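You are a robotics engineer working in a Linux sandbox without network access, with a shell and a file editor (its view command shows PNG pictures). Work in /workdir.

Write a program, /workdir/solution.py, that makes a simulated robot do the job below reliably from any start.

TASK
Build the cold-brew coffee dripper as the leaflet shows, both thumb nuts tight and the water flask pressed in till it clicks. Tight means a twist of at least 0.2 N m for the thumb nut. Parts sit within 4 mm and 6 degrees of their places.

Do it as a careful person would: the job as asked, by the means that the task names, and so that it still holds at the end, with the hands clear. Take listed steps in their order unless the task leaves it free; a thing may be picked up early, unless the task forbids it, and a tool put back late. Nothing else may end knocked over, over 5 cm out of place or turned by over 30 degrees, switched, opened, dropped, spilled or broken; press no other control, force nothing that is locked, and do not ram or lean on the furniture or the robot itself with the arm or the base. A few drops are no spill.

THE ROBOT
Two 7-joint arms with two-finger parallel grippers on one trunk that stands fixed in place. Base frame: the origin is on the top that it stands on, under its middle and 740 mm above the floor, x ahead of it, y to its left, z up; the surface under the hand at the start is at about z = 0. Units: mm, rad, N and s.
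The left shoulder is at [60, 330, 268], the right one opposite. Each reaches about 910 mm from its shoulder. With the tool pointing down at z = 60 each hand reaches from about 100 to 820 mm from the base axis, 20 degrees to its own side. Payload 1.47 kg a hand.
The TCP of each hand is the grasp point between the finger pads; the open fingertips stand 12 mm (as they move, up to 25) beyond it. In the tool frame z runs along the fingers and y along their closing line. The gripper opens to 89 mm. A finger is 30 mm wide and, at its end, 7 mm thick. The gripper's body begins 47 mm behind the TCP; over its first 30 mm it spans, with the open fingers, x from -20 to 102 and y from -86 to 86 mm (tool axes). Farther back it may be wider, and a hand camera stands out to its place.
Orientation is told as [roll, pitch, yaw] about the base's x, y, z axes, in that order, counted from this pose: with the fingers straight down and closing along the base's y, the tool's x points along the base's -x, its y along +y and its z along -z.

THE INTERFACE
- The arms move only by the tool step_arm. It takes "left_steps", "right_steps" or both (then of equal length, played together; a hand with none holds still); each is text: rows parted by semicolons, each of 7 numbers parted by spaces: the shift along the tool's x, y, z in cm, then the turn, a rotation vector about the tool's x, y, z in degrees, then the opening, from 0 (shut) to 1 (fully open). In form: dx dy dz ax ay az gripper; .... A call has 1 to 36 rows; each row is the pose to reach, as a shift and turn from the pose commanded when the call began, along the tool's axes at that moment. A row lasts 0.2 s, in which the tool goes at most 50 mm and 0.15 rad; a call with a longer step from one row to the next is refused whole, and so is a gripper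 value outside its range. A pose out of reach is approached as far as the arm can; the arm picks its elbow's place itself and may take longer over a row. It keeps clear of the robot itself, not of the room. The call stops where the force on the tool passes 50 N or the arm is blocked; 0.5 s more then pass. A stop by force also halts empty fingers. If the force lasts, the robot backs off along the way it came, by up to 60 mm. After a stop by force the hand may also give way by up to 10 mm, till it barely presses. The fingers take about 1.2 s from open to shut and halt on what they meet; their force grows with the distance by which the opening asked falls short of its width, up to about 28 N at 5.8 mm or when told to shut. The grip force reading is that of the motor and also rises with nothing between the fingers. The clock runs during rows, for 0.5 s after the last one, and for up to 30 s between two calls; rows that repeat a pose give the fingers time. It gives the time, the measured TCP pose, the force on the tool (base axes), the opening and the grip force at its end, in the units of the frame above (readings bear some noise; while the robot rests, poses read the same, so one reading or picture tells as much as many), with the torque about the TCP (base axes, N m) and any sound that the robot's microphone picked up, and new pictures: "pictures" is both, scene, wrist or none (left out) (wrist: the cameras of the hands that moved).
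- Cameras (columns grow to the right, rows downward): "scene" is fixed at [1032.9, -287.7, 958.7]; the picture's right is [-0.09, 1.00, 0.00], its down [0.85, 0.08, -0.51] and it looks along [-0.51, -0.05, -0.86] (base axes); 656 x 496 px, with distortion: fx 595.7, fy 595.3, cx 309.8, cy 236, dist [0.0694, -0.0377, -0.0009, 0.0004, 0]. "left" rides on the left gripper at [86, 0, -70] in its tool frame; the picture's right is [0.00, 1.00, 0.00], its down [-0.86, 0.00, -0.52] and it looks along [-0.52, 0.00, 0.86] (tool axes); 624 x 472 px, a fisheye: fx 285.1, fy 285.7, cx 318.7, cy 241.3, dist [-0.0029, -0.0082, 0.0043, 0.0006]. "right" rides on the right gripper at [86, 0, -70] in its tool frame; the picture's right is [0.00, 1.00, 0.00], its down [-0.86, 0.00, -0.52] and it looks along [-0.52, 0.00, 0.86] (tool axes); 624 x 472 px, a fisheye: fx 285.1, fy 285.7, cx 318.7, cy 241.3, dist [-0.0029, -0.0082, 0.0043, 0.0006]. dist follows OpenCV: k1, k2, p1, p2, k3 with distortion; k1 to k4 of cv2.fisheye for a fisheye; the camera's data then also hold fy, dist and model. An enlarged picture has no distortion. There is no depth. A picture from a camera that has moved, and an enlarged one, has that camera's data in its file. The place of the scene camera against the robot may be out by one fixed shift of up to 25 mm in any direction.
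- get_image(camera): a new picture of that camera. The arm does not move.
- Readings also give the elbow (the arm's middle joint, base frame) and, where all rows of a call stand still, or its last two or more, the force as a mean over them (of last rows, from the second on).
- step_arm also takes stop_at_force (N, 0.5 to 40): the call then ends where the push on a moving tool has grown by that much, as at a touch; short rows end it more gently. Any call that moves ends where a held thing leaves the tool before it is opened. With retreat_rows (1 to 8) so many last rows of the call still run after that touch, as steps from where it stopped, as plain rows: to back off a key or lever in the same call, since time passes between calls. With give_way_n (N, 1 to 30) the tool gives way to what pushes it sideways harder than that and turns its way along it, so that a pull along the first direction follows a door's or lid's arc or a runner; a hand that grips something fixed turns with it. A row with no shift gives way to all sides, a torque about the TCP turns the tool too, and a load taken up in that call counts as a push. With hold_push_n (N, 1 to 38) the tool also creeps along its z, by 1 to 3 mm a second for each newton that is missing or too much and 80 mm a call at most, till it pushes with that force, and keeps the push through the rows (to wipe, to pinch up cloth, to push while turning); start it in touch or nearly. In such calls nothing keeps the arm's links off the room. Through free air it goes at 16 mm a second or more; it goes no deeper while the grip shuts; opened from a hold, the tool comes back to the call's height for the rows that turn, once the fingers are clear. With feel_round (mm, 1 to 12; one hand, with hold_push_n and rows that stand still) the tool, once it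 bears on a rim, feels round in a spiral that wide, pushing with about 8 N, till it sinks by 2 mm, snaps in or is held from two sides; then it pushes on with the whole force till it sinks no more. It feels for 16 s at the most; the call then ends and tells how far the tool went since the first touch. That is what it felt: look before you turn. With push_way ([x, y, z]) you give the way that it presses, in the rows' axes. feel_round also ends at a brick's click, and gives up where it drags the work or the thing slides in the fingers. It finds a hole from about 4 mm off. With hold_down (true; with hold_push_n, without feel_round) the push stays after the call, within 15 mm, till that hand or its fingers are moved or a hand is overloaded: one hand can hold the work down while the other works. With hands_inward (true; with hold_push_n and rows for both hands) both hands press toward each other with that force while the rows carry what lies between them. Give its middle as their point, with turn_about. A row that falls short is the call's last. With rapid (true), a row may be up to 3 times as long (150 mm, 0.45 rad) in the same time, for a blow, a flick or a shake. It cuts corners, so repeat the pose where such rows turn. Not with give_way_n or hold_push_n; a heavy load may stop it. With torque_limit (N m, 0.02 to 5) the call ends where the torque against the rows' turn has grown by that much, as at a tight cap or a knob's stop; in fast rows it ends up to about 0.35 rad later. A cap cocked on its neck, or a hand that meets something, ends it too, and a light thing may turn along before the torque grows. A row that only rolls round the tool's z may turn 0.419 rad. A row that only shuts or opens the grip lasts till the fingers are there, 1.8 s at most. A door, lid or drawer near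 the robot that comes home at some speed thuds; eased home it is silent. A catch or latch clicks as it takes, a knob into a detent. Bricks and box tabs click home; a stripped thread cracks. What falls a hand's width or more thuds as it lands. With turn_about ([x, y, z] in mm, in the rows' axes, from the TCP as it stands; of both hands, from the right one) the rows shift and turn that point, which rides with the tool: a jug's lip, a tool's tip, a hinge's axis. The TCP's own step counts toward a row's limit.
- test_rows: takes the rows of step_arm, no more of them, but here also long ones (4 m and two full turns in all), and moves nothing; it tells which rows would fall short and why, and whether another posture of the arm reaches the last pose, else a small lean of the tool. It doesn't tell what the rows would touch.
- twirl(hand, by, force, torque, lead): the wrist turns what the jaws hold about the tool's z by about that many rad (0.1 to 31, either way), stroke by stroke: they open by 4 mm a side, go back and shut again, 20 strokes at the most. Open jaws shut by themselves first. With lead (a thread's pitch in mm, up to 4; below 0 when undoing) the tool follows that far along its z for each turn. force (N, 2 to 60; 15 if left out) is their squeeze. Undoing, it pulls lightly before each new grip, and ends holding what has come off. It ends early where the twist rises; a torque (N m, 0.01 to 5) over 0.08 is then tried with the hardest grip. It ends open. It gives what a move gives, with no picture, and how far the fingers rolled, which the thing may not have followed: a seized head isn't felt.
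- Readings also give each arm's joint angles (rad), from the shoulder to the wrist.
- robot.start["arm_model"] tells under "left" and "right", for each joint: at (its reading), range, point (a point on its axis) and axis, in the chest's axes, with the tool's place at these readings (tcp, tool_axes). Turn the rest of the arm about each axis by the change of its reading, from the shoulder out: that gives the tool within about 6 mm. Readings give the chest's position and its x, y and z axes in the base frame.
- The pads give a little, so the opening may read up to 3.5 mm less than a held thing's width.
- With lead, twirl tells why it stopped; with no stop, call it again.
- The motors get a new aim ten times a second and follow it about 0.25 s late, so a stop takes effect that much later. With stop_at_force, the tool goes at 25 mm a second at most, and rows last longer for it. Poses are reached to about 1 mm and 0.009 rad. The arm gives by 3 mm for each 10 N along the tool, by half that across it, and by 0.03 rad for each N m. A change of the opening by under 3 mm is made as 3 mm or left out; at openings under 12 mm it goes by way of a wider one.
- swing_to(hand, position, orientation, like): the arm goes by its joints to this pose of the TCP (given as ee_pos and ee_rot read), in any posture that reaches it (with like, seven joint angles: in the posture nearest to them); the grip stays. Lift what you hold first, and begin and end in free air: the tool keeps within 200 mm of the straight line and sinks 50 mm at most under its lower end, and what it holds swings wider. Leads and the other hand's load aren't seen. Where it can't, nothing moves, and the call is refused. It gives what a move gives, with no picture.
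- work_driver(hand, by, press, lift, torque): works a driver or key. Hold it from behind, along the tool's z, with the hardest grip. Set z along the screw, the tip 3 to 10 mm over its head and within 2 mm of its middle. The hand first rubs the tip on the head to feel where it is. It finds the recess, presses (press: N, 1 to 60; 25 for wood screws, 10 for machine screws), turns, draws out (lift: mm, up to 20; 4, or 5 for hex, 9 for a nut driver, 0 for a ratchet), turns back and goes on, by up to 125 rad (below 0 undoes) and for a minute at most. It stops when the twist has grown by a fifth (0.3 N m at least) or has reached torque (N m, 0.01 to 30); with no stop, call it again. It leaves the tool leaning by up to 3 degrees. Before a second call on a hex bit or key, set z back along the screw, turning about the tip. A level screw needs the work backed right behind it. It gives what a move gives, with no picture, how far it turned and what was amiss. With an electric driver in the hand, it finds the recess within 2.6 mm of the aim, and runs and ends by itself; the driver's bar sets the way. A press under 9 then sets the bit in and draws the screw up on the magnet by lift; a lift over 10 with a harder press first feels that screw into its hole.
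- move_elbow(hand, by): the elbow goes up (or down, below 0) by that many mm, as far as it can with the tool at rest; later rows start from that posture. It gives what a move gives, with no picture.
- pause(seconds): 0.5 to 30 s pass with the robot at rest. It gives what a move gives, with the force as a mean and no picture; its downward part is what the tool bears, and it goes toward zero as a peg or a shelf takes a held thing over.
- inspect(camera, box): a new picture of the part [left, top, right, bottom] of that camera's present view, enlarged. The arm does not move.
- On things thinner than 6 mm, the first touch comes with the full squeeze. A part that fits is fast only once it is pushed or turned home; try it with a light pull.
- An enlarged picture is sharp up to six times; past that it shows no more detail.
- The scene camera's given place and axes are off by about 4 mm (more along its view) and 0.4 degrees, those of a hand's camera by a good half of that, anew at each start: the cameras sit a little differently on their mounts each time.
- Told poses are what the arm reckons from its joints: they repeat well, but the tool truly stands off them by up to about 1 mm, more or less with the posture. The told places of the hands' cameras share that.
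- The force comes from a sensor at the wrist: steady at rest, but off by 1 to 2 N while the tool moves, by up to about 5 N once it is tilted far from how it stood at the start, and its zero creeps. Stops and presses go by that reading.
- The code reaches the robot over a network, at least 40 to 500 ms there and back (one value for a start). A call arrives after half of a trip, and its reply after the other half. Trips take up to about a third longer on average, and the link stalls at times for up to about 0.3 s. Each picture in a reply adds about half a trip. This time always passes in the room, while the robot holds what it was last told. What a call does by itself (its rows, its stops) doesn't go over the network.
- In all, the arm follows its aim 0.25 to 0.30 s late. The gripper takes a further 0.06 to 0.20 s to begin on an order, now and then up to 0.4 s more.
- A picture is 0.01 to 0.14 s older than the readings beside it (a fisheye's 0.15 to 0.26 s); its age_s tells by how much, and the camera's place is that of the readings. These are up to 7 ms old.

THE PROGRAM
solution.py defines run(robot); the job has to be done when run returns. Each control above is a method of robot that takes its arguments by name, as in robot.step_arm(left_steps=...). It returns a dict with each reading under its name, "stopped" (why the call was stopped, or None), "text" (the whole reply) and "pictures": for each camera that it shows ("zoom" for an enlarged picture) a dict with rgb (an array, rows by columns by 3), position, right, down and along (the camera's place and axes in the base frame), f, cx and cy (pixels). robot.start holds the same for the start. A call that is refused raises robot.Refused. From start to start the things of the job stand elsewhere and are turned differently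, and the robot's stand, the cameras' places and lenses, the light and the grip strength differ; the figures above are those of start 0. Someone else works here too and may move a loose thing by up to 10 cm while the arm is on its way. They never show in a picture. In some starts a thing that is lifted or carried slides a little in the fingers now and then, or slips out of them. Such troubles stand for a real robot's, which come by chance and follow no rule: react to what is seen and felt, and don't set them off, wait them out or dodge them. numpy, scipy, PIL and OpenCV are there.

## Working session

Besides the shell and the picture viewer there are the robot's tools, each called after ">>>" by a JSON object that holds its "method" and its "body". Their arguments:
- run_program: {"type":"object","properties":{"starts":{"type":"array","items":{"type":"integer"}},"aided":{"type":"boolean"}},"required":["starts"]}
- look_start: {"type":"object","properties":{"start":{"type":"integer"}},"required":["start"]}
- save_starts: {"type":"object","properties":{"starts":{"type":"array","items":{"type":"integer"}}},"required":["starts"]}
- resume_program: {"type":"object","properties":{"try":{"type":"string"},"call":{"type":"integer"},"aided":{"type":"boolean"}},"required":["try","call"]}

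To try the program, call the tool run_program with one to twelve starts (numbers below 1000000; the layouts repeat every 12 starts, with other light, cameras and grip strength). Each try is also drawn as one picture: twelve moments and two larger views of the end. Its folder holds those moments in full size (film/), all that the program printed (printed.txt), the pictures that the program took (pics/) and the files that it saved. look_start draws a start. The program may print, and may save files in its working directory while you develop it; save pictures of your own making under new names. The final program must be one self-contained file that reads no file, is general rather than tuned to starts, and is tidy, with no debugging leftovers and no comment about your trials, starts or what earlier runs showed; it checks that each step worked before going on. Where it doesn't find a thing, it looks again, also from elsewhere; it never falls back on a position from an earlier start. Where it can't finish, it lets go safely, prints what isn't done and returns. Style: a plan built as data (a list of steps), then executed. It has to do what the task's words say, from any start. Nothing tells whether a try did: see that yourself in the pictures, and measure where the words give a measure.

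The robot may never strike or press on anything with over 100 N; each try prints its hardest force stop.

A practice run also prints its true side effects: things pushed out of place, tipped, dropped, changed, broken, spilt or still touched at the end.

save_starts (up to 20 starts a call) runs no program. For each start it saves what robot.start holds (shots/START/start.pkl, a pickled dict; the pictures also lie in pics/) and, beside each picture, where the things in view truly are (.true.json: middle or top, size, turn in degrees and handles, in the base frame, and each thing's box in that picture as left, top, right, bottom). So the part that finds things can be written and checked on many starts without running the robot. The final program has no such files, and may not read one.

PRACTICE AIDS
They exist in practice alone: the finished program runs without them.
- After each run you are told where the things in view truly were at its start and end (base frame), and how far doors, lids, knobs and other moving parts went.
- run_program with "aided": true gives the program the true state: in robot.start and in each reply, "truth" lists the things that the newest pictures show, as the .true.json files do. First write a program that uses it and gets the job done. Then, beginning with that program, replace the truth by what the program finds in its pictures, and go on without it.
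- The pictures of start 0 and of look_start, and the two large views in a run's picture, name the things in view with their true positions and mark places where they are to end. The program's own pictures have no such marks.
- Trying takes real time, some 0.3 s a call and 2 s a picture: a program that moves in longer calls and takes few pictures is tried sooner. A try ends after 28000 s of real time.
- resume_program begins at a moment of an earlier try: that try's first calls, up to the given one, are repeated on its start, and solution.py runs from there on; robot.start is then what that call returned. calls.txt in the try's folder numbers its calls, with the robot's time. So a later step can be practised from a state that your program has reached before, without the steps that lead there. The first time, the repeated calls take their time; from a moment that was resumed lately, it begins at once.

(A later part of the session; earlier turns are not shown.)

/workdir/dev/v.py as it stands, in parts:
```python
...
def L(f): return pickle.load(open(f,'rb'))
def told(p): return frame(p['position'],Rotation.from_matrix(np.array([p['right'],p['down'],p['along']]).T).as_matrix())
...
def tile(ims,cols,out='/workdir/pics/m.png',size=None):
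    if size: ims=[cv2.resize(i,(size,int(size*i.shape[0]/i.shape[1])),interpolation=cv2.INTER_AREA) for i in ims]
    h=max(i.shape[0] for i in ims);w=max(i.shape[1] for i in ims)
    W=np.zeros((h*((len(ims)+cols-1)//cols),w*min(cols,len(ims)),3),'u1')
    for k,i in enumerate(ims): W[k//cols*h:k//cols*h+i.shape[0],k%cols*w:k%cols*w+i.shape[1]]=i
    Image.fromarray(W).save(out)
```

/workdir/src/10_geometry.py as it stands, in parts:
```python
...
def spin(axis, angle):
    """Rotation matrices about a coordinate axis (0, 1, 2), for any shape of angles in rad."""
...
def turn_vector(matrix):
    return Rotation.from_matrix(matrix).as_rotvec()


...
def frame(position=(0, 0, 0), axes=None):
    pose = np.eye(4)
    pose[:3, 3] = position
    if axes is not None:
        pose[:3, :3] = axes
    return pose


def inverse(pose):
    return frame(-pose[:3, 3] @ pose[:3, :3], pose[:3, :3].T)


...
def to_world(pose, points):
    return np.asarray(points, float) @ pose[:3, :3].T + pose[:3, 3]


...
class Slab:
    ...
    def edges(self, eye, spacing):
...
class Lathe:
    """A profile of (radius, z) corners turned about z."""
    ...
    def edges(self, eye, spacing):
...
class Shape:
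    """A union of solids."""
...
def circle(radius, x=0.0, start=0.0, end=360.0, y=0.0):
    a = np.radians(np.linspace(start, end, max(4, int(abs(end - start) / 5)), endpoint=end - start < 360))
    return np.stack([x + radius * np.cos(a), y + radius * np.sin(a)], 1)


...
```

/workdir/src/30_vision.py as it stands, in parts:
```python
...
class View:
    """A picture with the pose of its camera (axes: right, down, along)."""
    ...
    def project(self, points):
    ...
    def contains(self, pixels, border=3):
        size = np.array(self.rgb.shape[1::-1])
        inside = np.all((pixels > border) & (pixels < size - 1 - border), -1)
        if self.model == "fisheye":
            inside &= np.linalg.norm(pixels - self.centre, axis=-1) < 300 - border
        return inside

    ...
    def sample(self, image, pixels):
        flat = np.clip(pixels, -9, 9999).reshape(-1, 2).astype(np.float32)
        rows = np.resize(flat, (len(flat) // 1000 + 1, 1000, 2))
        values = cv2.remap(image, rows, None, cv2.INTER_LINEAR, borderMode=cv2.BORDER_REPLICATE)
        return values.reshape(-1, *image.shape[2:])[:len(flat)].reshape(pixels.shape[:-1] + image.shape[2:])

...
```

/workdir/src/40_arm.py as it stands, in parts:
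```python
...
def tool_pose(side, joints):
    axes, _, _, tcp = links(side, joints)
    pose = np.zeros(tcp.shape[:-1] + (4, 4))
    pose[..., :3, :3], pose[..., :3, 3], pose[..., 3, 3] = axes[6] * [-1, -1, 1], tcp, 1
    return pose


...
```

```bash
cd /workdir && tail -32 solution.py; cat runs/008_start0/printed.txt | cut -c1-260 | head -90; ls runs/008_start0 runs/008_start0/film
```

```text
    R=Rz(az+180)@Ry(-(90-el))@Rz(roll)@Ry(31.1-off)@R0
    e,a=np.radians([el,az]); c=np.array(target)+dist*np.array([np.cos(e)*np.cos(a),np.cos(e)*np.sin(a),np.sin(e)])
    return c-R@CAMP,R
def proj(pic,P):
    d=np.asarray(P,float)-pic['position']; x,y,z=d@pic['right'],d@pic['down'],d@pic['along']
    if pic.get('model')=='fisheye':
        r=np.hypot(x,y)+1e-9; t=np.arctan2(r,z); k=pic['dist']; s=t*(1+k[0]*t**2+k[1]*t**4+k[2]*t**6+k[3]*t**8)/r
    elif pic.get('model')=='radial':
        r2=(x*x+y*y)/z/z; k=pic['dist']; s=(1+k[0]*r2+k[1]*r2*r2)/z
    else: s=1/z
    return np.stack([pic['f']*x*s+pic['cx'],pic.get('fy',pic['f'])*y*s+pic['cy']],-1)
def swing(x,h,p,R):
    q=best_q(h,p,R)
    if q is None: print('no ik',p); return False
    try: o=x.r.swing_to(hand=h,position=[float(v) for v in p],orientation=[float(v) for v in R2rpy(R)],like=[float(v) for v in q])
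    except x.r.Refused as e: print('refused',p,e); return False
    x.last=o; x.p[h]=np.array(p,float); x.R[h]=R
    print('swing',h,np.round(p),q.round(2),np.round(o[h+'_joint angles'],2),o['stopped'],(o[h+'_ee_pos']-np.array(p)).round(1),o['time'])
    return True
def run(robot):
    x=X(robot)
    swing(x,'right',[400,-230,200],Rz(90)@Ry(-40)@R0)
    R=x.R['right']; p0=np.array([400,-230,200.])
    def rows(ds,**kw):
        o=robot.step_arm(right_steps=';'.join(' '.join('%.4f'%v for v in [*(R.T@np.array(d)/10),0,0,0,1]) for d in ds),**kw)
        print(np.round(ds[-1],1),'->',(o['right_ee_pos']-p0).round(1),np.round((np.array(o['right_ee_rot'])-R2rpy(R))*1000),o['right_contact_force'],o['time'])
        return o
    rows([[0,0,0]])
    for d in ([.2,0,0],[.2,0,0],[.2,0,0],[-.2,0,0],[-.2,0,0],[-.2,0,0],[0,.3,0],[0,.3,0],[0,-.3,0],[0,-.3,0],[0,0,0],[0,0,-10],[0,0,-1],[0,0,-10],[0,0,10],[0,0,1]): rows([d])
    o=rows([[0,0,-k] for k in range(1,21)],stop_at_force=4)
    print(o['right_joint angles']); o=rows([[20*k,10*k,10*k] for k in range(1,8)]); print(o['right_joint angles'])
    print(robot.test_rows(right_steps='0 0 5 0 0 0 1; 0 0 60 0 0 0 1')['text'])
swing right [ 400 -230  200] [ 0.   -0.32 -0.1   2.55  0.75  1.12  1.06] [-0.   -0.32 -0.1   2.56  0.75  1.12  1.06] None [-0.3  0.1  0.2] 2.5
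[0 0 0] -> [-0.1 -0.2  0.2] [-0.  0.  0.] [-0.1, 0.2, 0.1] 3.3
[0.2 0.  0. ] -> [-0.1 -0.2  0.3] [-0.  0.  0.] [0.0, 0.1, 0.1] 4.2
[0.2 0.  0. ] -> [-0.1 -0.2  0.2] [-0.  0.  0.] [0.0, 0.2, 0.1] 5.1
[0.2 0.  0. ] -> [-0.1 -0.2  0.3] [-0.  0.  0.] [-0.1, 0.1, 0.1] 5.9
[-0.2  0.   0. ] -> [-0.1 -0.2  0.2] [-0.  0.  0.] [-0.1, 0.0, 0.1] 6.8
[-0.2  0.   0. ] -> [-0.1 -0.2  0.2] [-0.  0.  0.] [0.0, 0.1, 0.0] 7.7
[-0.2  0.   0. ] -> [-0.1 -0.2  0.3] [-0.  0.  0.] [-0.1, 0.0, 0.1] 8.5
[0.  0.3 0. ] -> [-0.1 -0.2  0.2] [-0.  0.  0.] [-0.1, 0.1, 0.2] 9.4
[0.  0.3 0. ] -> [-0.2  0.9  0.5] [-0.  0.  0.] [0.0, 0.0, 0.1] 10.2
[ 0.  -0.3  0. ] -> [-0.1  0.8  0.5] [-0.  0.  0.] [-0.1, 0.0, 0.2] 11.1
[ 0.  -0.3  0. ] -> [ 0.2 -0.4  0.2] [-0.  0.  0.] [-0.1, 0.1, 0.1] 12.0
[0 0 0] -> [ 0.1 -0.3  0.2] [-0.  0.  0.] [-0.1, 0.2, 0.1] 12.8
[  0   0 -10] -> [ -0.6  -0.1 -10.3] [-0.  0. -2.] [0.0, 0.2, 0.0] 13.7
[ 0  0 -1] -> [  0.4   0.1 -11.5] [-0.  0.  0.] [0.0, 0.3, 0.2] 14.6
[  0   0 -10] -> [ -0.1  -0.3 -20.9] [-0.  0.  0.] [0.1, 0.2, 0.1] 15.5
[ 0  0 10] -> [  0.1   0.2 -11.1] [-2.  0. -2.] [-0.1, 0.2, 0.0] 16.3
[0 0 1] -> [  0.1   0.2 -10.1] [-0.  0. -2.] [-0.1, -0.1, 0.1] 17.2
[  0   0 -20] -> [ -0.3   0.3 -30.4] [-0.  0. -2.] [0.1, 0.1, 0.1] 21.9
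[0.007, -0.262, -0.094, 2.588, 0.799, 1.051, 0.991]
[140  70  70] -> [140.1  70.4  40.2] [2. 2. 0.] [0.4, 0.7, 0.3] 23.9
[0.084, 0.082, -0.01, 2.033, 0.792, 1.119, 1.251]
every row is in reach
runs/008_start0:
calls.txt
film
film.png
pics
printed.txt
solution.py

runs/008_start0/film:
00_0s.png
01_0s.png
02_5s.png
03_5s.png
04_10s.png
05_10s.png
06_15s.png
07_15s.png
08_22s.png
09_22s.png
10_24s.png
11_24s.png
```

View /workdir/runs/007_start10/film.png

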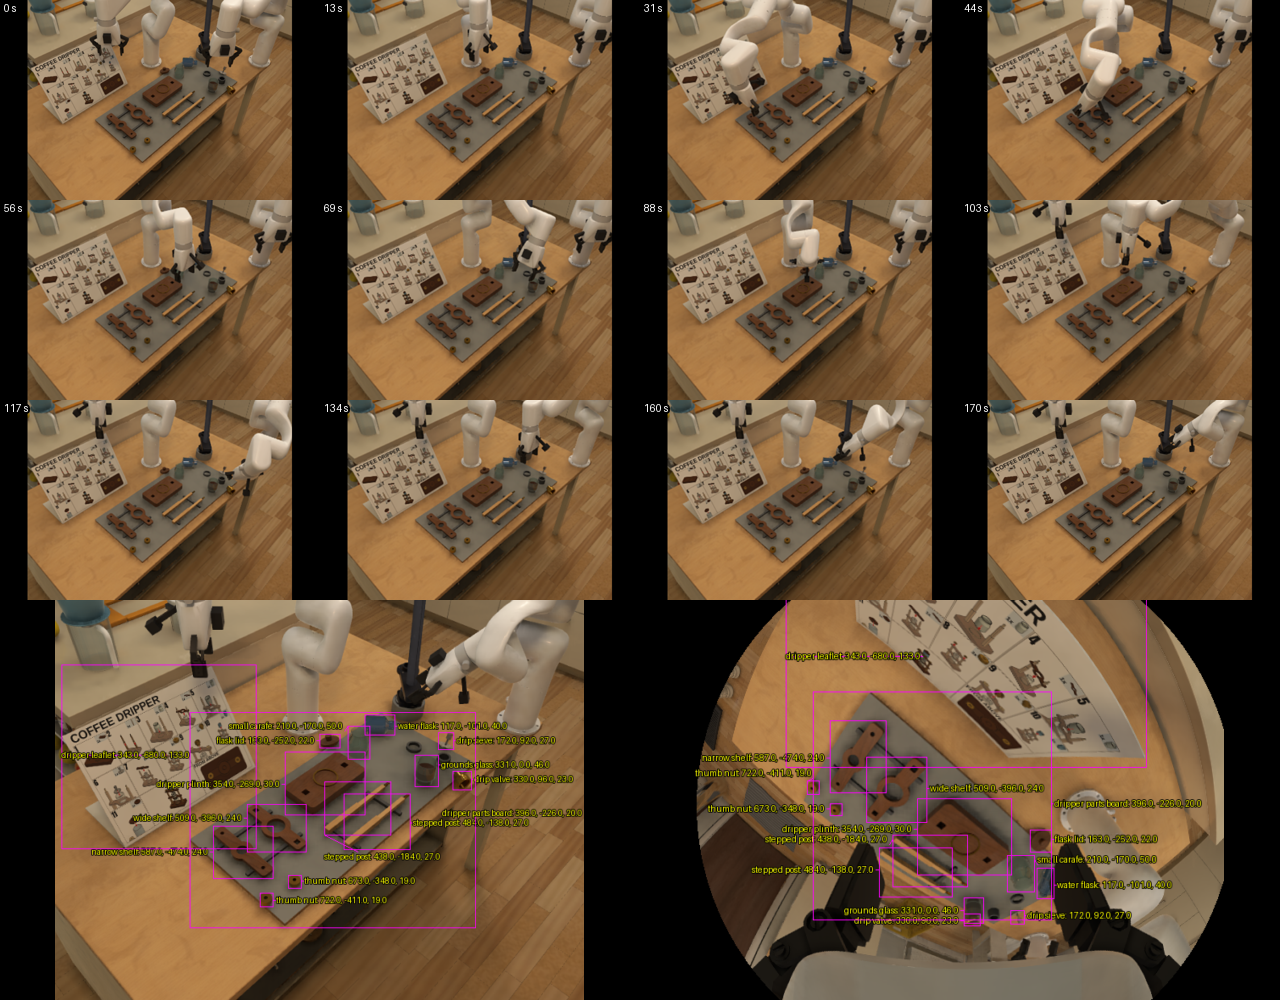

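```bash
cd /workdir/dev && cat > t1.py <<'E'
from v import *
for s in (0,1,5,9,13,20):
    d=L(f'../shots/{s}/start.pkl')
    for side in ('left','right'):
        T=frame(d[side+'_ee_pos'],Rotation.from_euler('xyz',d[side+'_ee_rot']).as_matrix()@POINTING_DOWN)
        p=d['pictures'][side]; C=inverse(T)@told(p)
        print(s,side,C[:3,3],np.degrees(turn_vector(C[:3,:3])),p['f'],p['cx'],p['rgb'].shape, np.round(tool_pose(side,np.array(d[side+'_joint angles']))[:3,3]-T[:3,3],1))
    p=d['pictures']['scene'];print('  scene',p['position'],p['f'],p['rgb'].shape,p['dist'])
print({k:v for k,v in p.items() if k!='rgb'}); print(d.keys()); print(d['text'][:1500])
E
python3 t1.py; python3 - <<'E'
import pickle
p=pickle.load(open('/workdir/runs/007_start10/nut0.pkl','rb'));print({k:v for k,v in p.items() if k!='rgb'},p['rgb'].shape)
E
grep -m2 -A12 "nut0" /workdir/runs/007_start10/printed.txt | cut -c1-400 | head -30
```

```text
0 left [ 84.441  -0.059 -70.632] [-24.37  -24.489  87.586] 285.1 318.7 (472, 624, 3) [ 0.1 -0.1 -0.2]
0 right [ 84.259  -0.9   -70.769] [-24.349 -24.379  87.582] 285.1 318.7 (472, 624, 3) [-0.1  0.3 -0.3]
  scene [1032.9 -287.7  958.7] 595.7 (496, 656, 3) [ 0.069 -0.038 -0.001  0.     0.   ]
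1 left [ 86.486  -1.002 -70.858] [-24.348 -24.365  87.664] 285.1 318.7 (472, 624, 3) [-0.6 -0.4  0. ]
1 right [ 87.257  -0.775 -70.875] [-24.274 -24.362  87.566] 285.1 318.7 (472, 624, 3) [0.3 0.2 0.1]
  scene [1160.2 -420.4  878.4] 525.2 (496, 656, 3) [ 0.069 -0.038 -0.001  0.     0.   ]
5 left [ 86.5   0.6 -70.5] [-24.436 -24.47   87.555] 285.1 318.7 (472, 624, 3) [-0.  -0.1 -0.1]
5 right [ 86.4   1.  -70.8] [-24.45  -24.45   87.507] 285.1 318.7 (472, 624, 3) [-0.3 -0.1 -0.9]
  scene [548.6 433.2 987.7] 616.7 (496, 656, 3) [ 0.069 -0.038 -0.001  0.     0.   ]
9 left [ 85.946  -1.143 -71.128] [-24.332 -24.343  87.494] 285.1 318.7 (472, 624, 3) [-0.1 -0.  -0.4]
9 right [ 86.443  -0.914 -70.927] [-24.431 -24.418  87.605] 285.1 318.7 (472, 624, 3) [ 0.3 -0.8 -0.5]
  scene [1164.7 -380.2 1263.8] 690.6 (496, 656, 3) [ 0.069 -0.038 -0.001  0.     0.   ]
13 left [ 85.538   1.142 -70.729] [-24.385 -24.445  87.696] 285.1 318.7 (472, 624, 3) [-0.4  0.2 -0.4]
13 right [ 85.059   0.9   -70.77 ] [-24.357 -24.334  87.64 ] 285.1 318.7 (472, 624, 3) [-0.  -0.1 -0.3]
  scene [1134.3 -155.5  930.2] 541.0 (496, 656, 3) [ 0.069 -0.038 -0.001  0.     0.   ]
20 left [ 86.6   0.4 -70.8] [-24.361 -24.417  87.577] 285.1 318.7 (472, 624, 3) [-0.5 -0.3 -0.7]
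20 right [ 86.54    0.873 -70.627] [-24.375 -24.471  87.579] 285.1 318.7 (472, 624, 3) [-0.4  0.1 -0.6]
  scene [1198.1 -331.9  768.3] 554.1 (496, 656, 3) [ 0.069 -0.038 -0.001  0.     0.   ]
{'position': array([1198.1, -331.9,  768.3]), 'right': array([0.115, 0.993, 0.   ]), 'down': array([ 0.67 , -0.077, -0.738]), 'along': array([-0.733,  0.085, -0.675]), 'f': 554.1, 'cx': 309.8, 'cy': 236.0, 'fy': 553.7, 'dist': array([ 0.069, -0.038, -0.001,  0.   ,  0.   ]), 'model': 'radial', 'age_s': 0.089}
dict_keys(['stopped', 'text', 'time', 'left_ee_pos', 'left_ee_rot', 'left_contact_force', 'left_torque', 'left_finger_gap', 'left_gripper_force', 'left_joint angles', 'left_elbow', 'right_ee_pos', 'right_ee_rot', 'right_contact_force', 'right_torque', 'right_finger_gap', 'right_gripper_force', 'right_joint angles', 'right_elbow', 'chest position', 'chest axes', 'pictures', 'arm_model'])
time: 0.0
left_ee_pos: [316.7, -49.6, 370.3]
left_ee_rot: [0.0, 0.0, 0.0]
left_contact_force: [-0.1, 0.1, 0.1]
left_torque: [-0.01, -0.02, 0.0]
left_finger_gap: 88.7
left_gripper_force: 0.1
left_joint angles: [0.824, -0.059, 0.147, 1.7, 0.009, 1.501, -2.173]
left_elbow: [78.0, 299.9, 564.1]
right_ee_pos: [415.3, -452.8, 330.1]
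right_ee_rot: [0.0, 0.002, 0.002]
right_contact_force: [-0.1, 0.0, 0.0]
right_torque: [-0.01, -0.02, 0.0]
right_finger_gap: 88.7
right_gripper_force: 0.1
right_joint angles: [-0.993, -0.417, 0.532, 2.093, 0.209, 1.419, 2.608]
right_elbow: [39.9, -251.0, 553.9]
chest position: [0.1, 0.0, 268.0]
chest axes: [[1.0, 0.0002, 0.0], [-0.0002, 1.0, 0.0], [0.0, 0.0, 1.0]]
{'position': array([ 662.4, -335. ,  219.4]), 'right': array([ 0.7088,  0.7054, -0.0021]), 'down': array([ 0.6506, -0.6524,  0.3886]), 'along': array([ 0.2727, -0.2767, -0.9214]), 'f': 1852.7, 'cx': 320.3, 'cy': 933.7, 'age_s': 0.218, 'read': {'stopped': None, 'text': 'time: 74.9\nleft_ee_pos: [400.6, 199.2, 329.7]\nleft_ee_rot: [0.0, -0.003, -0.002]\nleft_contact_force: [0.0, -0.1, -0.1]\nleft_mean force: [0.03, -0.08, 0.17]\nleft_torque: [0.02, -0.01, 0.0]\nleft_finger_gap: 88.9\nleft_gripper_force: 0.2\nleft_joint angles: [0.583, -0.396, -0.175, 2.133, -0.068, 1.396, -2.71]\nleft_elbow: [9.9, 374.0, 558.0]\nright_ee_pos: [714.1, -388.0, 137.0]\nright_ee_rot: [-0.002, 0.143, -0.789]\nright_contact_force: [0.0, 0.0, -0.1]\nright_mean force: [0.05, -0.03, 0.08]\nright_torque: [0.01, -0.01, 0.0]\nright_finger_gap: 88.9\nright_gripper_force: 0.1\nright_joint angles: [-0.11, 0.874, -0.017, 0.991, 0.103, 1.391, -2.499]\nright_elbow: [316.9, -359.0, 415.9]\nchest position: [-0.1, -0.1, 268.0]\nchest axes: [[1.0, 0.0, 0.0], [0.0, 1.0, 0.0], [0.0, 0.0, 1.0]]', 'time': 74.9, 'left_ee_pos': [400.6, 199.2, 329.7], 'left_ee_rot': [0.0, -0.003, -0.002], 'left_contact_force': [0.0, -0.1, -0.1], 'left_mean force': [0.03, -0.08, 0.17], 'left_torque': [0.02, -0.01, 0.0], 'left_finger_gap': 88.9, 'left_gripper_force': 0.2, 'left_joint angles': [0.583, -0.396, -0.175, 2.133, -0.068, 1.396, -2.71], 'left_elbow': [9.9, 374.0, 558.0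], 'right_ee_pos': [714.1, -388.0, 137.0], 'right_ee_rot': [-0.002, 0.143, -0.789], 'right_contact_force': [0.0, 0.0, -0.1], 'right_mean force': [0.05, -0.03, 0.08], 'right_torque': [0.01, -0.01, 0.0], 'right_finger_gap': 88.9, 'right_gripper_force': 0.1, 'right_joint angles': [-0.11, 0.874, -0.017, 0.991, 0.103, 1.391, -2.499], 'right_elbow': [316.9, -359.0, 415.9], 'chest position': [-0.1, -0.1, 268.0], 'chest axes': [[1.0, 0.0, 0.0], [0.0, 1.0, 0.0], [0.0, 0.0, 1.0]], 'truth': [{'name': 'stepped post', 'centre': [438.0, -184.0, 27.0], 'size': [16.0, 16.0, 246.0], 'yaw': 58.0, 'tilt': 90, 'foot_top_z': [19.0, 35.0]}, {'name': 'stepped post', 'centre': [484.0, -138.0, 27.0], 'size': [16.0, 16.0, 246.0], 'yaw': 58.0, 'tilt': 90, 'foot_top_z': [19.0, 35.0]}, {'name': 'small carafe', 'centre': [210.0, -170.0, 50.0], 'size': [58.0, 58.0, 79.0], 'yaw': -126.0, 'tilt': 0, 'foot_top_z': [11.0, 90.0]}, {'name': 'wide shelf', 'centre': [509.0, -396.0, 24.0], 'size': [190.0, 74.0, 10.0], 'yaw': -135.0, 'tilt': 0, 'foot_top_z': [19.0, 29.0]}, {'name': 'grounds glass', 'centre': [331.0, 0.0, 46.0], 'size': [55.0, 55.0, 70.0], 'yaw': -36.0, 'tilt': 0, 'foot_top_z': [11.0, 81.0]}, {'name': 'drip sieve', 'centre': [172.0, 92.0, 27.0], 'size': [46.0, 46.0, 40.0], 'yaw': -72.0, 'tilt': 23, 'foot_top_z': [-3.0, 57.0]}, {'name': 'narrow shelf', 'centre': [587.0, -474.0, 24.0], 'size': [190.0, 54.0, 10.0], 'yaw': -135.0, 'tilt': 0, 'foot_top_z': [19.0, 29.0]}, {'name': 'drip valve', 'centre': [330.0, 96.0, 23.0], 'size': [42.0, 42.0, 46.0], 'yaw': -34.0, 'tilt': 95, 'foot_top_z': [-3.0, 48.0]}, {'name': 'flask lid', 'centre': [163.0, -252.0, 22.0], 'size': [58.0, 58.0, 30.0], 'yaw': 40.0, 'tilt': 20, 'foot_top_z': [-2.0, 47.0]}, {'name': 'thumb nut', 'centre': [673.0, -348.0, 19.0], 'size':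 [27.0, 27.0, 16.0], 'yaw': -8.0, 'tilt': 0, 'foot_top_z': [11.0, 27.0]}, {'name': 'thumb nut', 'centre': [722.0, -411.0, 19.0], 'size': [27.0, 27.0, 16.0], 'yaw': 24.0, 'tilt': 0, 'foot_top_z': [11.0, 27.0]}, {'name': 'water flask', 'centre': [117.0, -101.0, 40.0], 'size': [58.0, 58.0, 85.0], 'yaw': 134.0, 'tilt': 90, 'foot_top_z': [11.0, 69.0]}, {'name': 'dripper parts board', 'centre': [396.0, -226.0, 20.0], 'size': [740.0, 340.0, 39.0], 'yaw': 135.0, 'tilt': 0, 'foot_top_z': [0.0, 39.0]}, {'name': 'dripper plinth', 'centre': [354.0, -269.0, 30.0], 'size': [210.0, 110.0, 38.0], 'yaw': 135.0, 'tilt': 0, 'foot_top_z': [11.0, 49.0]}]}} (624, 624, 3)
```

```bash
cd /workdir/dev && python3 - <<'E'
from v import *
tile([L(f'../shots/{s}/start.pkl')['pictures']['scene']['rgb'] for s in range(12)],3,size=520)
E
```

```text
(no output)
```

View /workdir/pics/m.png

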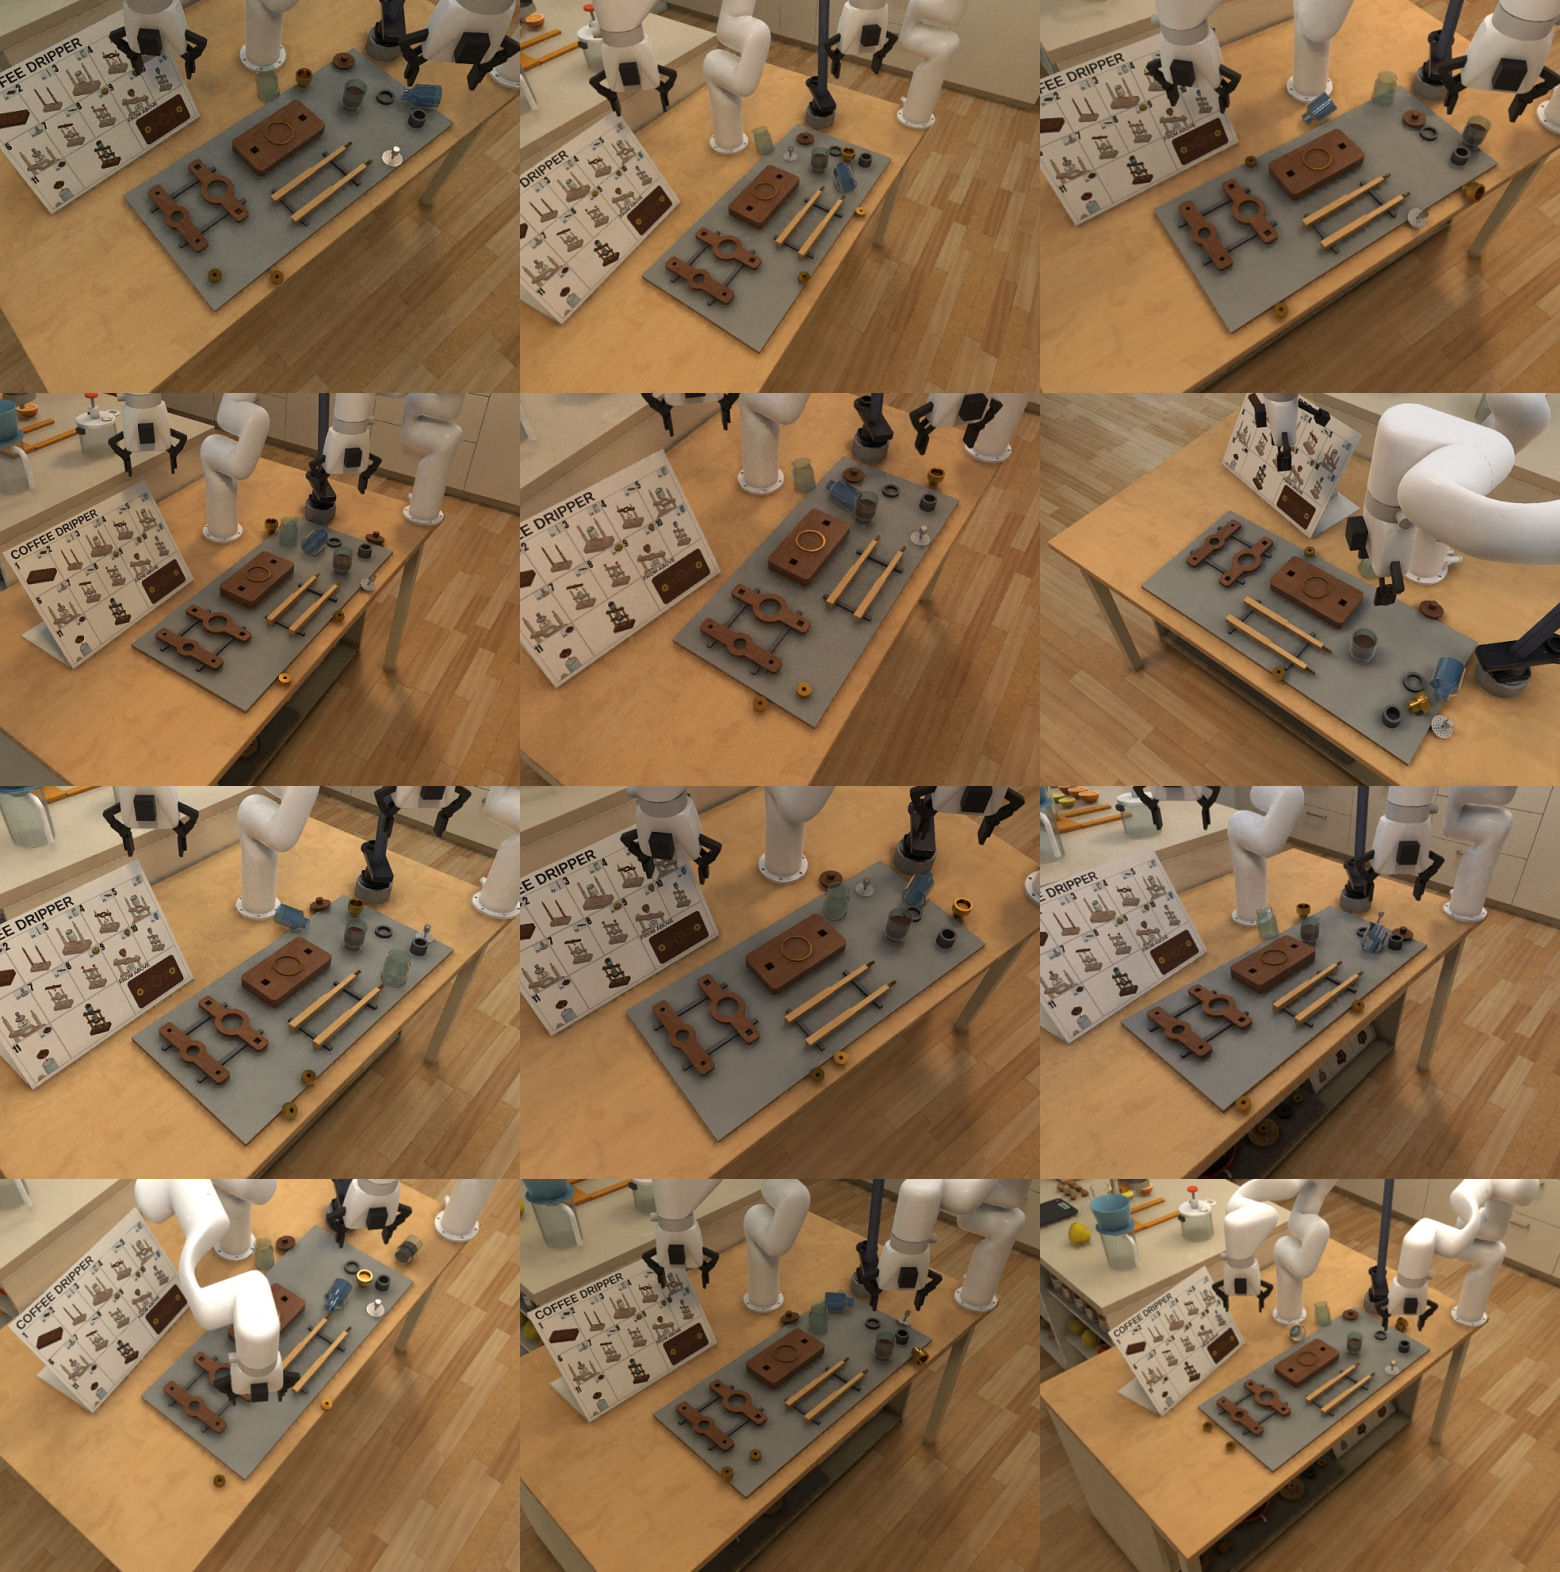

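```bash
cd /workdir/dev && cat > t2.py <<'E'
from v import *
MAST=Shape(Lathe([(0,0),(45,0),(45,45),(0,45)]),Lathe([(0,45),(40,45),(40,130),(16,130),(16,600),(0,600)]))
ims=[]
def crop(p,c,r,sh):
    v=View(p,told(p)); u=v.project(np.array(c,float)); s=np.linalg.norm(v.project(np.array(c)+r*v.camera[:3,0])-u)
    k=250/s
    M=np.array([[k,0,250-k*u[0]],[0,k,250-k*u[1]]]); im=cv2.warpAffine(np.clip(255*(p['rgb']/255.)**.55,0,255).astype('u1'),M,(500,500),flags=cv2.INTER_CUBIC)
    pts,_=sh.edges(v.eye,6)
    for q in v.project(pts)@M[:,:2].T+M[:,2]: cv2.circle(im,(int(q[0]),int(q[1])),1,(255,0,0),-1)
    return im
for s in (5,17,1,8):
    ims.append(crop(L(f'../shots/{s}/start.pkl')['pictures']['scene'],(0,0,100),150,MAST))
for s,h in ((1,'left'),(3,'left')):
    ims.append(crop(L(f'../shots/{s}/start.pkl')['pictures'][h],(0,0,100),150,MAST))
tile(ims,3)
E
python3 t2.py
```

```text
(no output)
```

View /workdir/pics/m.png

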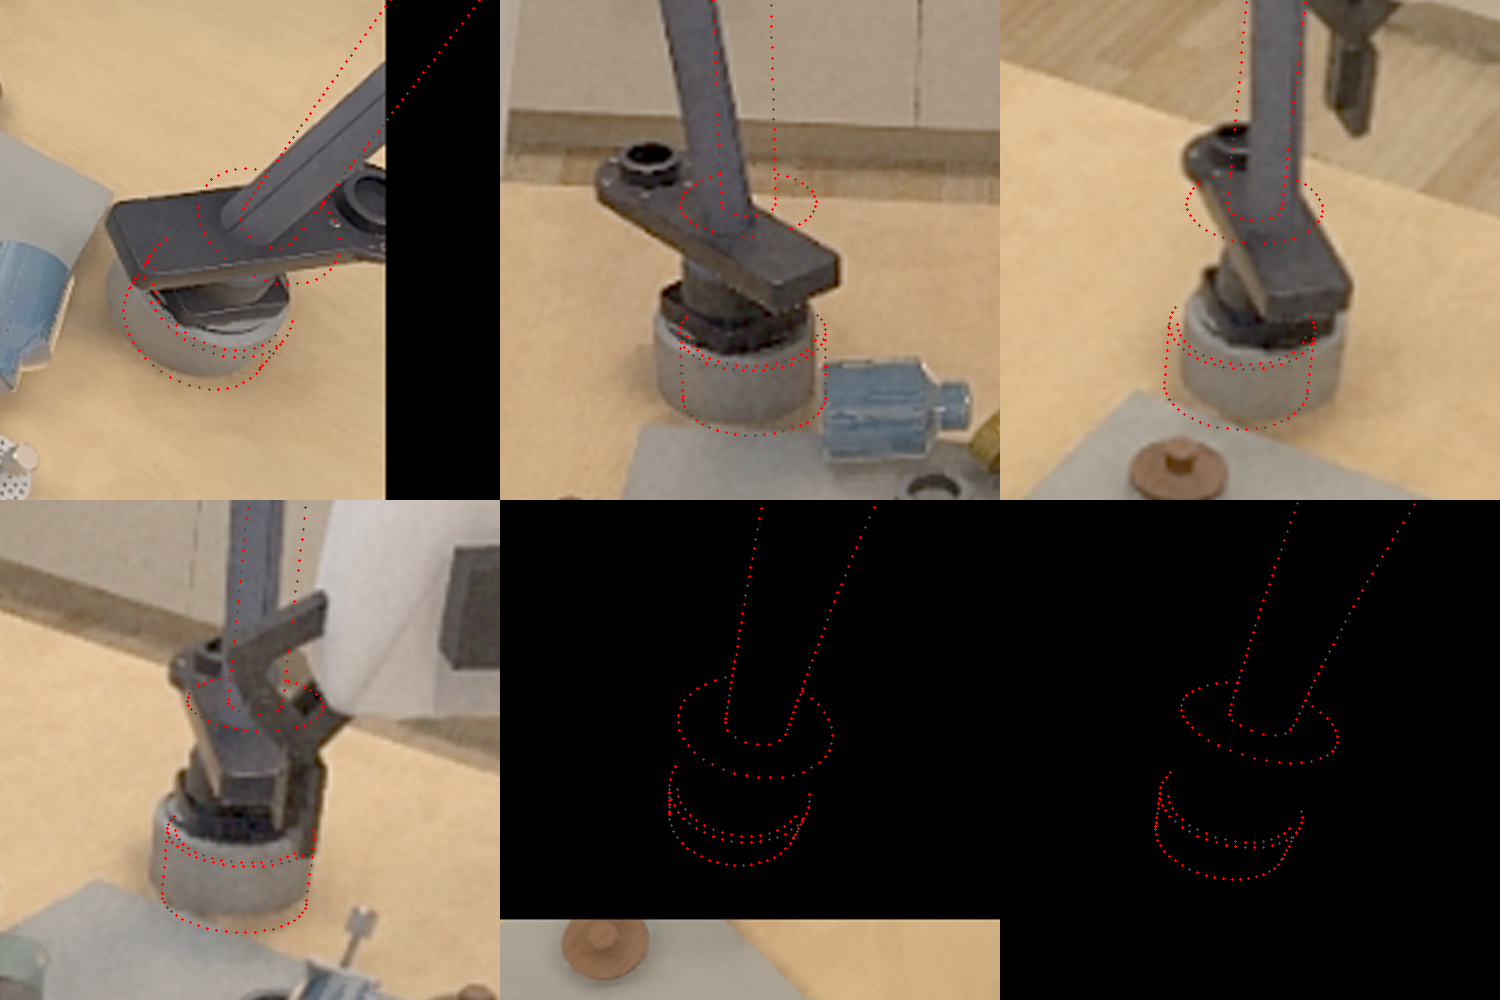

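```bash
cd /workdir/dev && cat > t3.py <<'E'
from v import *
import json
import matplotlib; matplotlib.use('Agg')
E
python3 t3.py; cat > t3.py <<'E'
from v import *
import json
print(json.load(open('../shots/0/pics/000_scene.true.json')).__repr__()[:600])
B=frame((396,-226,0),spin(2,np.radians(135)))
rng=np.random.default_rng(0)
def feat(c):
    t=np.log(c.astype(float)+4); return np.array([t[...,0]-t[...,1],t[...,2]-t[...,1],t.mean(-1)]).T
for s in range(0,24,2):
    d=L(f'../shots/{s}/start.pkl'); out=[]
    for cam in ('scene','right','left'):
        p=d['pictures'][cam]; v=View(p,told(p))
        P=to_world(B,np.c_[rng.uniform(-330,330,3000),rng.uniform(-130,130,3000),np.full(3000,11)]); u=v.project(P); ok=v.contains(u)
        T=to_world(B,np.c_[rng.uniform(-500,0,3000),rng.uniform(200,230,3000),np.full(3000,0)]); ut=v.project(T); okt=v.contains(ut)
        f=np.median(feat(v.sample(p['rgb'],u[ok])),0); g=np.median(feat(v.sample(p['rgb'],ut[okt])),0) if okt.sum()>50 else f
        out.append('%s %s'%(f.round(2),(g-f).round(2)))
    print(s,' | '.join(out))
E
python3 t3.py
```

```text
{'time_s': 0.0, 'things': [{'name': 'stepped post', 'centre': [438.0, -184.0, 27.0], 'size': [16.0, 16.0, 246.0], 'yaw': 51.0, 'tilt': 90, 'foot_top_z': [19.0, 35.0], 'box': [341, 179, 444, 258]}, {'name': 'stepped post', 'centre': [484.0, -138.0, 27.0], 'size': [16.0, 16.0, 246.0], 'yaw': 51.0, 'tilt': 90, 'foot_top_z': [19.0, 35.0], 'box': [366, 201, 470, 283]}, {'name': 'small carafe', 'centre': [196.0, -309.0, 44.0], 'size': [58.0, 58.0, 79.0], 'yaw': 161.0, 'tilt': 13, 'foot_top_z': [-3.0, 91.0], 'box': [322, 80, 353, 129]}, {'name': 'wide shelf', 'centre': [509.0, -396.0, 24.0], 'size': 
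0 [ 0.05 -0.14  4.43] [ 0.21 -0.31  0.27] | [ 0.07 -0.15  4.21] [ 0.21 -0.31  0.42] | [ 0.1  -0.16  4.42] [ 0.21 -0.3   0.27]
2 [ 0.1  -0.16  4.55] [ 0.2  -0.3   0.14] | [ 0.11 -0.16  4.32] [ 0.2  -0.29  0.39] | [ 0.12 -0.17  4.62] [ 0.21 -0.28  0.14]
4 [ 0.14 -0.17  4.39] [ 0.21 -0.31  0.3 ] | [ 0.13 -0.17  4.48] [ 0.21 -0.31  0.33] | [ 0.11 -0.17  4.54] [ 0.21 -0.3   0.28]
6 [ 0.06 -0.13  4.58] [ 0.2  -0.29  0.32] | [ 0.   -0.09  4.54] [ 0.2  -0.31  0.35] | [ 0.06 -0.13  4.53] [ 0.21 -0.32  0.25]
8 [ 0.07 -0.1   4.51] [ 0.2  -0.28  0.25] | [ 0.07 -0.16  4.43] [ 0.2  -0.29  0.27] | [ 0.08 -0.16  4.49] [ 0.2  -0.27  0.22]
10 [ 0.09 -0.18  4.27] [ 0.22 -0.32  0.39] | [ 0.12 -0.2   4.26] [ 0.21 -0.32  0.43] | [ 0.12 -0.17  4.35] [ 0.21 -0.31  0.4 ]
12 [ 0.05 -0.12  4.49] [ 0.19 -0.29  0.35] | [ 0.04 -0.1   4.38] [ 0.22 -0.33  0.32] | [ 0.08 -0.13  4.67] [ 0.21 -0.31  0.27]
14 [ 0.06 -0.17  4.54] [ 0.2  -0.31  0.25] | [ 0.1  -0.15  4.24] [ 0.22 -0.33  0.36] | [ 0.04 -0.12  4.65] [ 0.21 -0.31  0.26]
16 [ 0.05 -0.13  4.24] [ 0.23 -0.32  0.35] | [ 0.09 -0.15  4.35] [ 0.21 -0.31  0.4 ] | [ 0.07 -0.14  4.44] [ 0.22 -0.32  0.31]
18 [ 0.03 -0.11  4.53] [ 0.21 -0.31  0.27] | [ 0.04 -0.11  4.57] [ 0.21 -0.32  0.31] | [ 0.03 -0.11  4.57] [ 0.2  -0.3   0.28]
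20 [ 0.   -0.14  4.66] [ 0.22 -0.31  0.18] | [ 0.08 -0.2   4.44] [ 0.21 -0.31  0.26] | [ 0.04 -0.17  4.36] [ 0.21 -0.3   0.24]
22 [ 0.04 -0.11  4.59] [ 0.21 -0.32  0.32] | [ 0.06 -0.13  4.31] [ 0.2  -0.32  0.45] | [ 0.06 -0.12  4.45] [0. 0. 0.]Traceback (most recent call last):
  File "/workdir/dev/t3.py", line 3, in <module>
    import matplotlib; matplotlib.use('Agg')
    ^^^^^^^^^^^^^^^^^
ModuleNotFoundError: No module named 'matplotlib'
```

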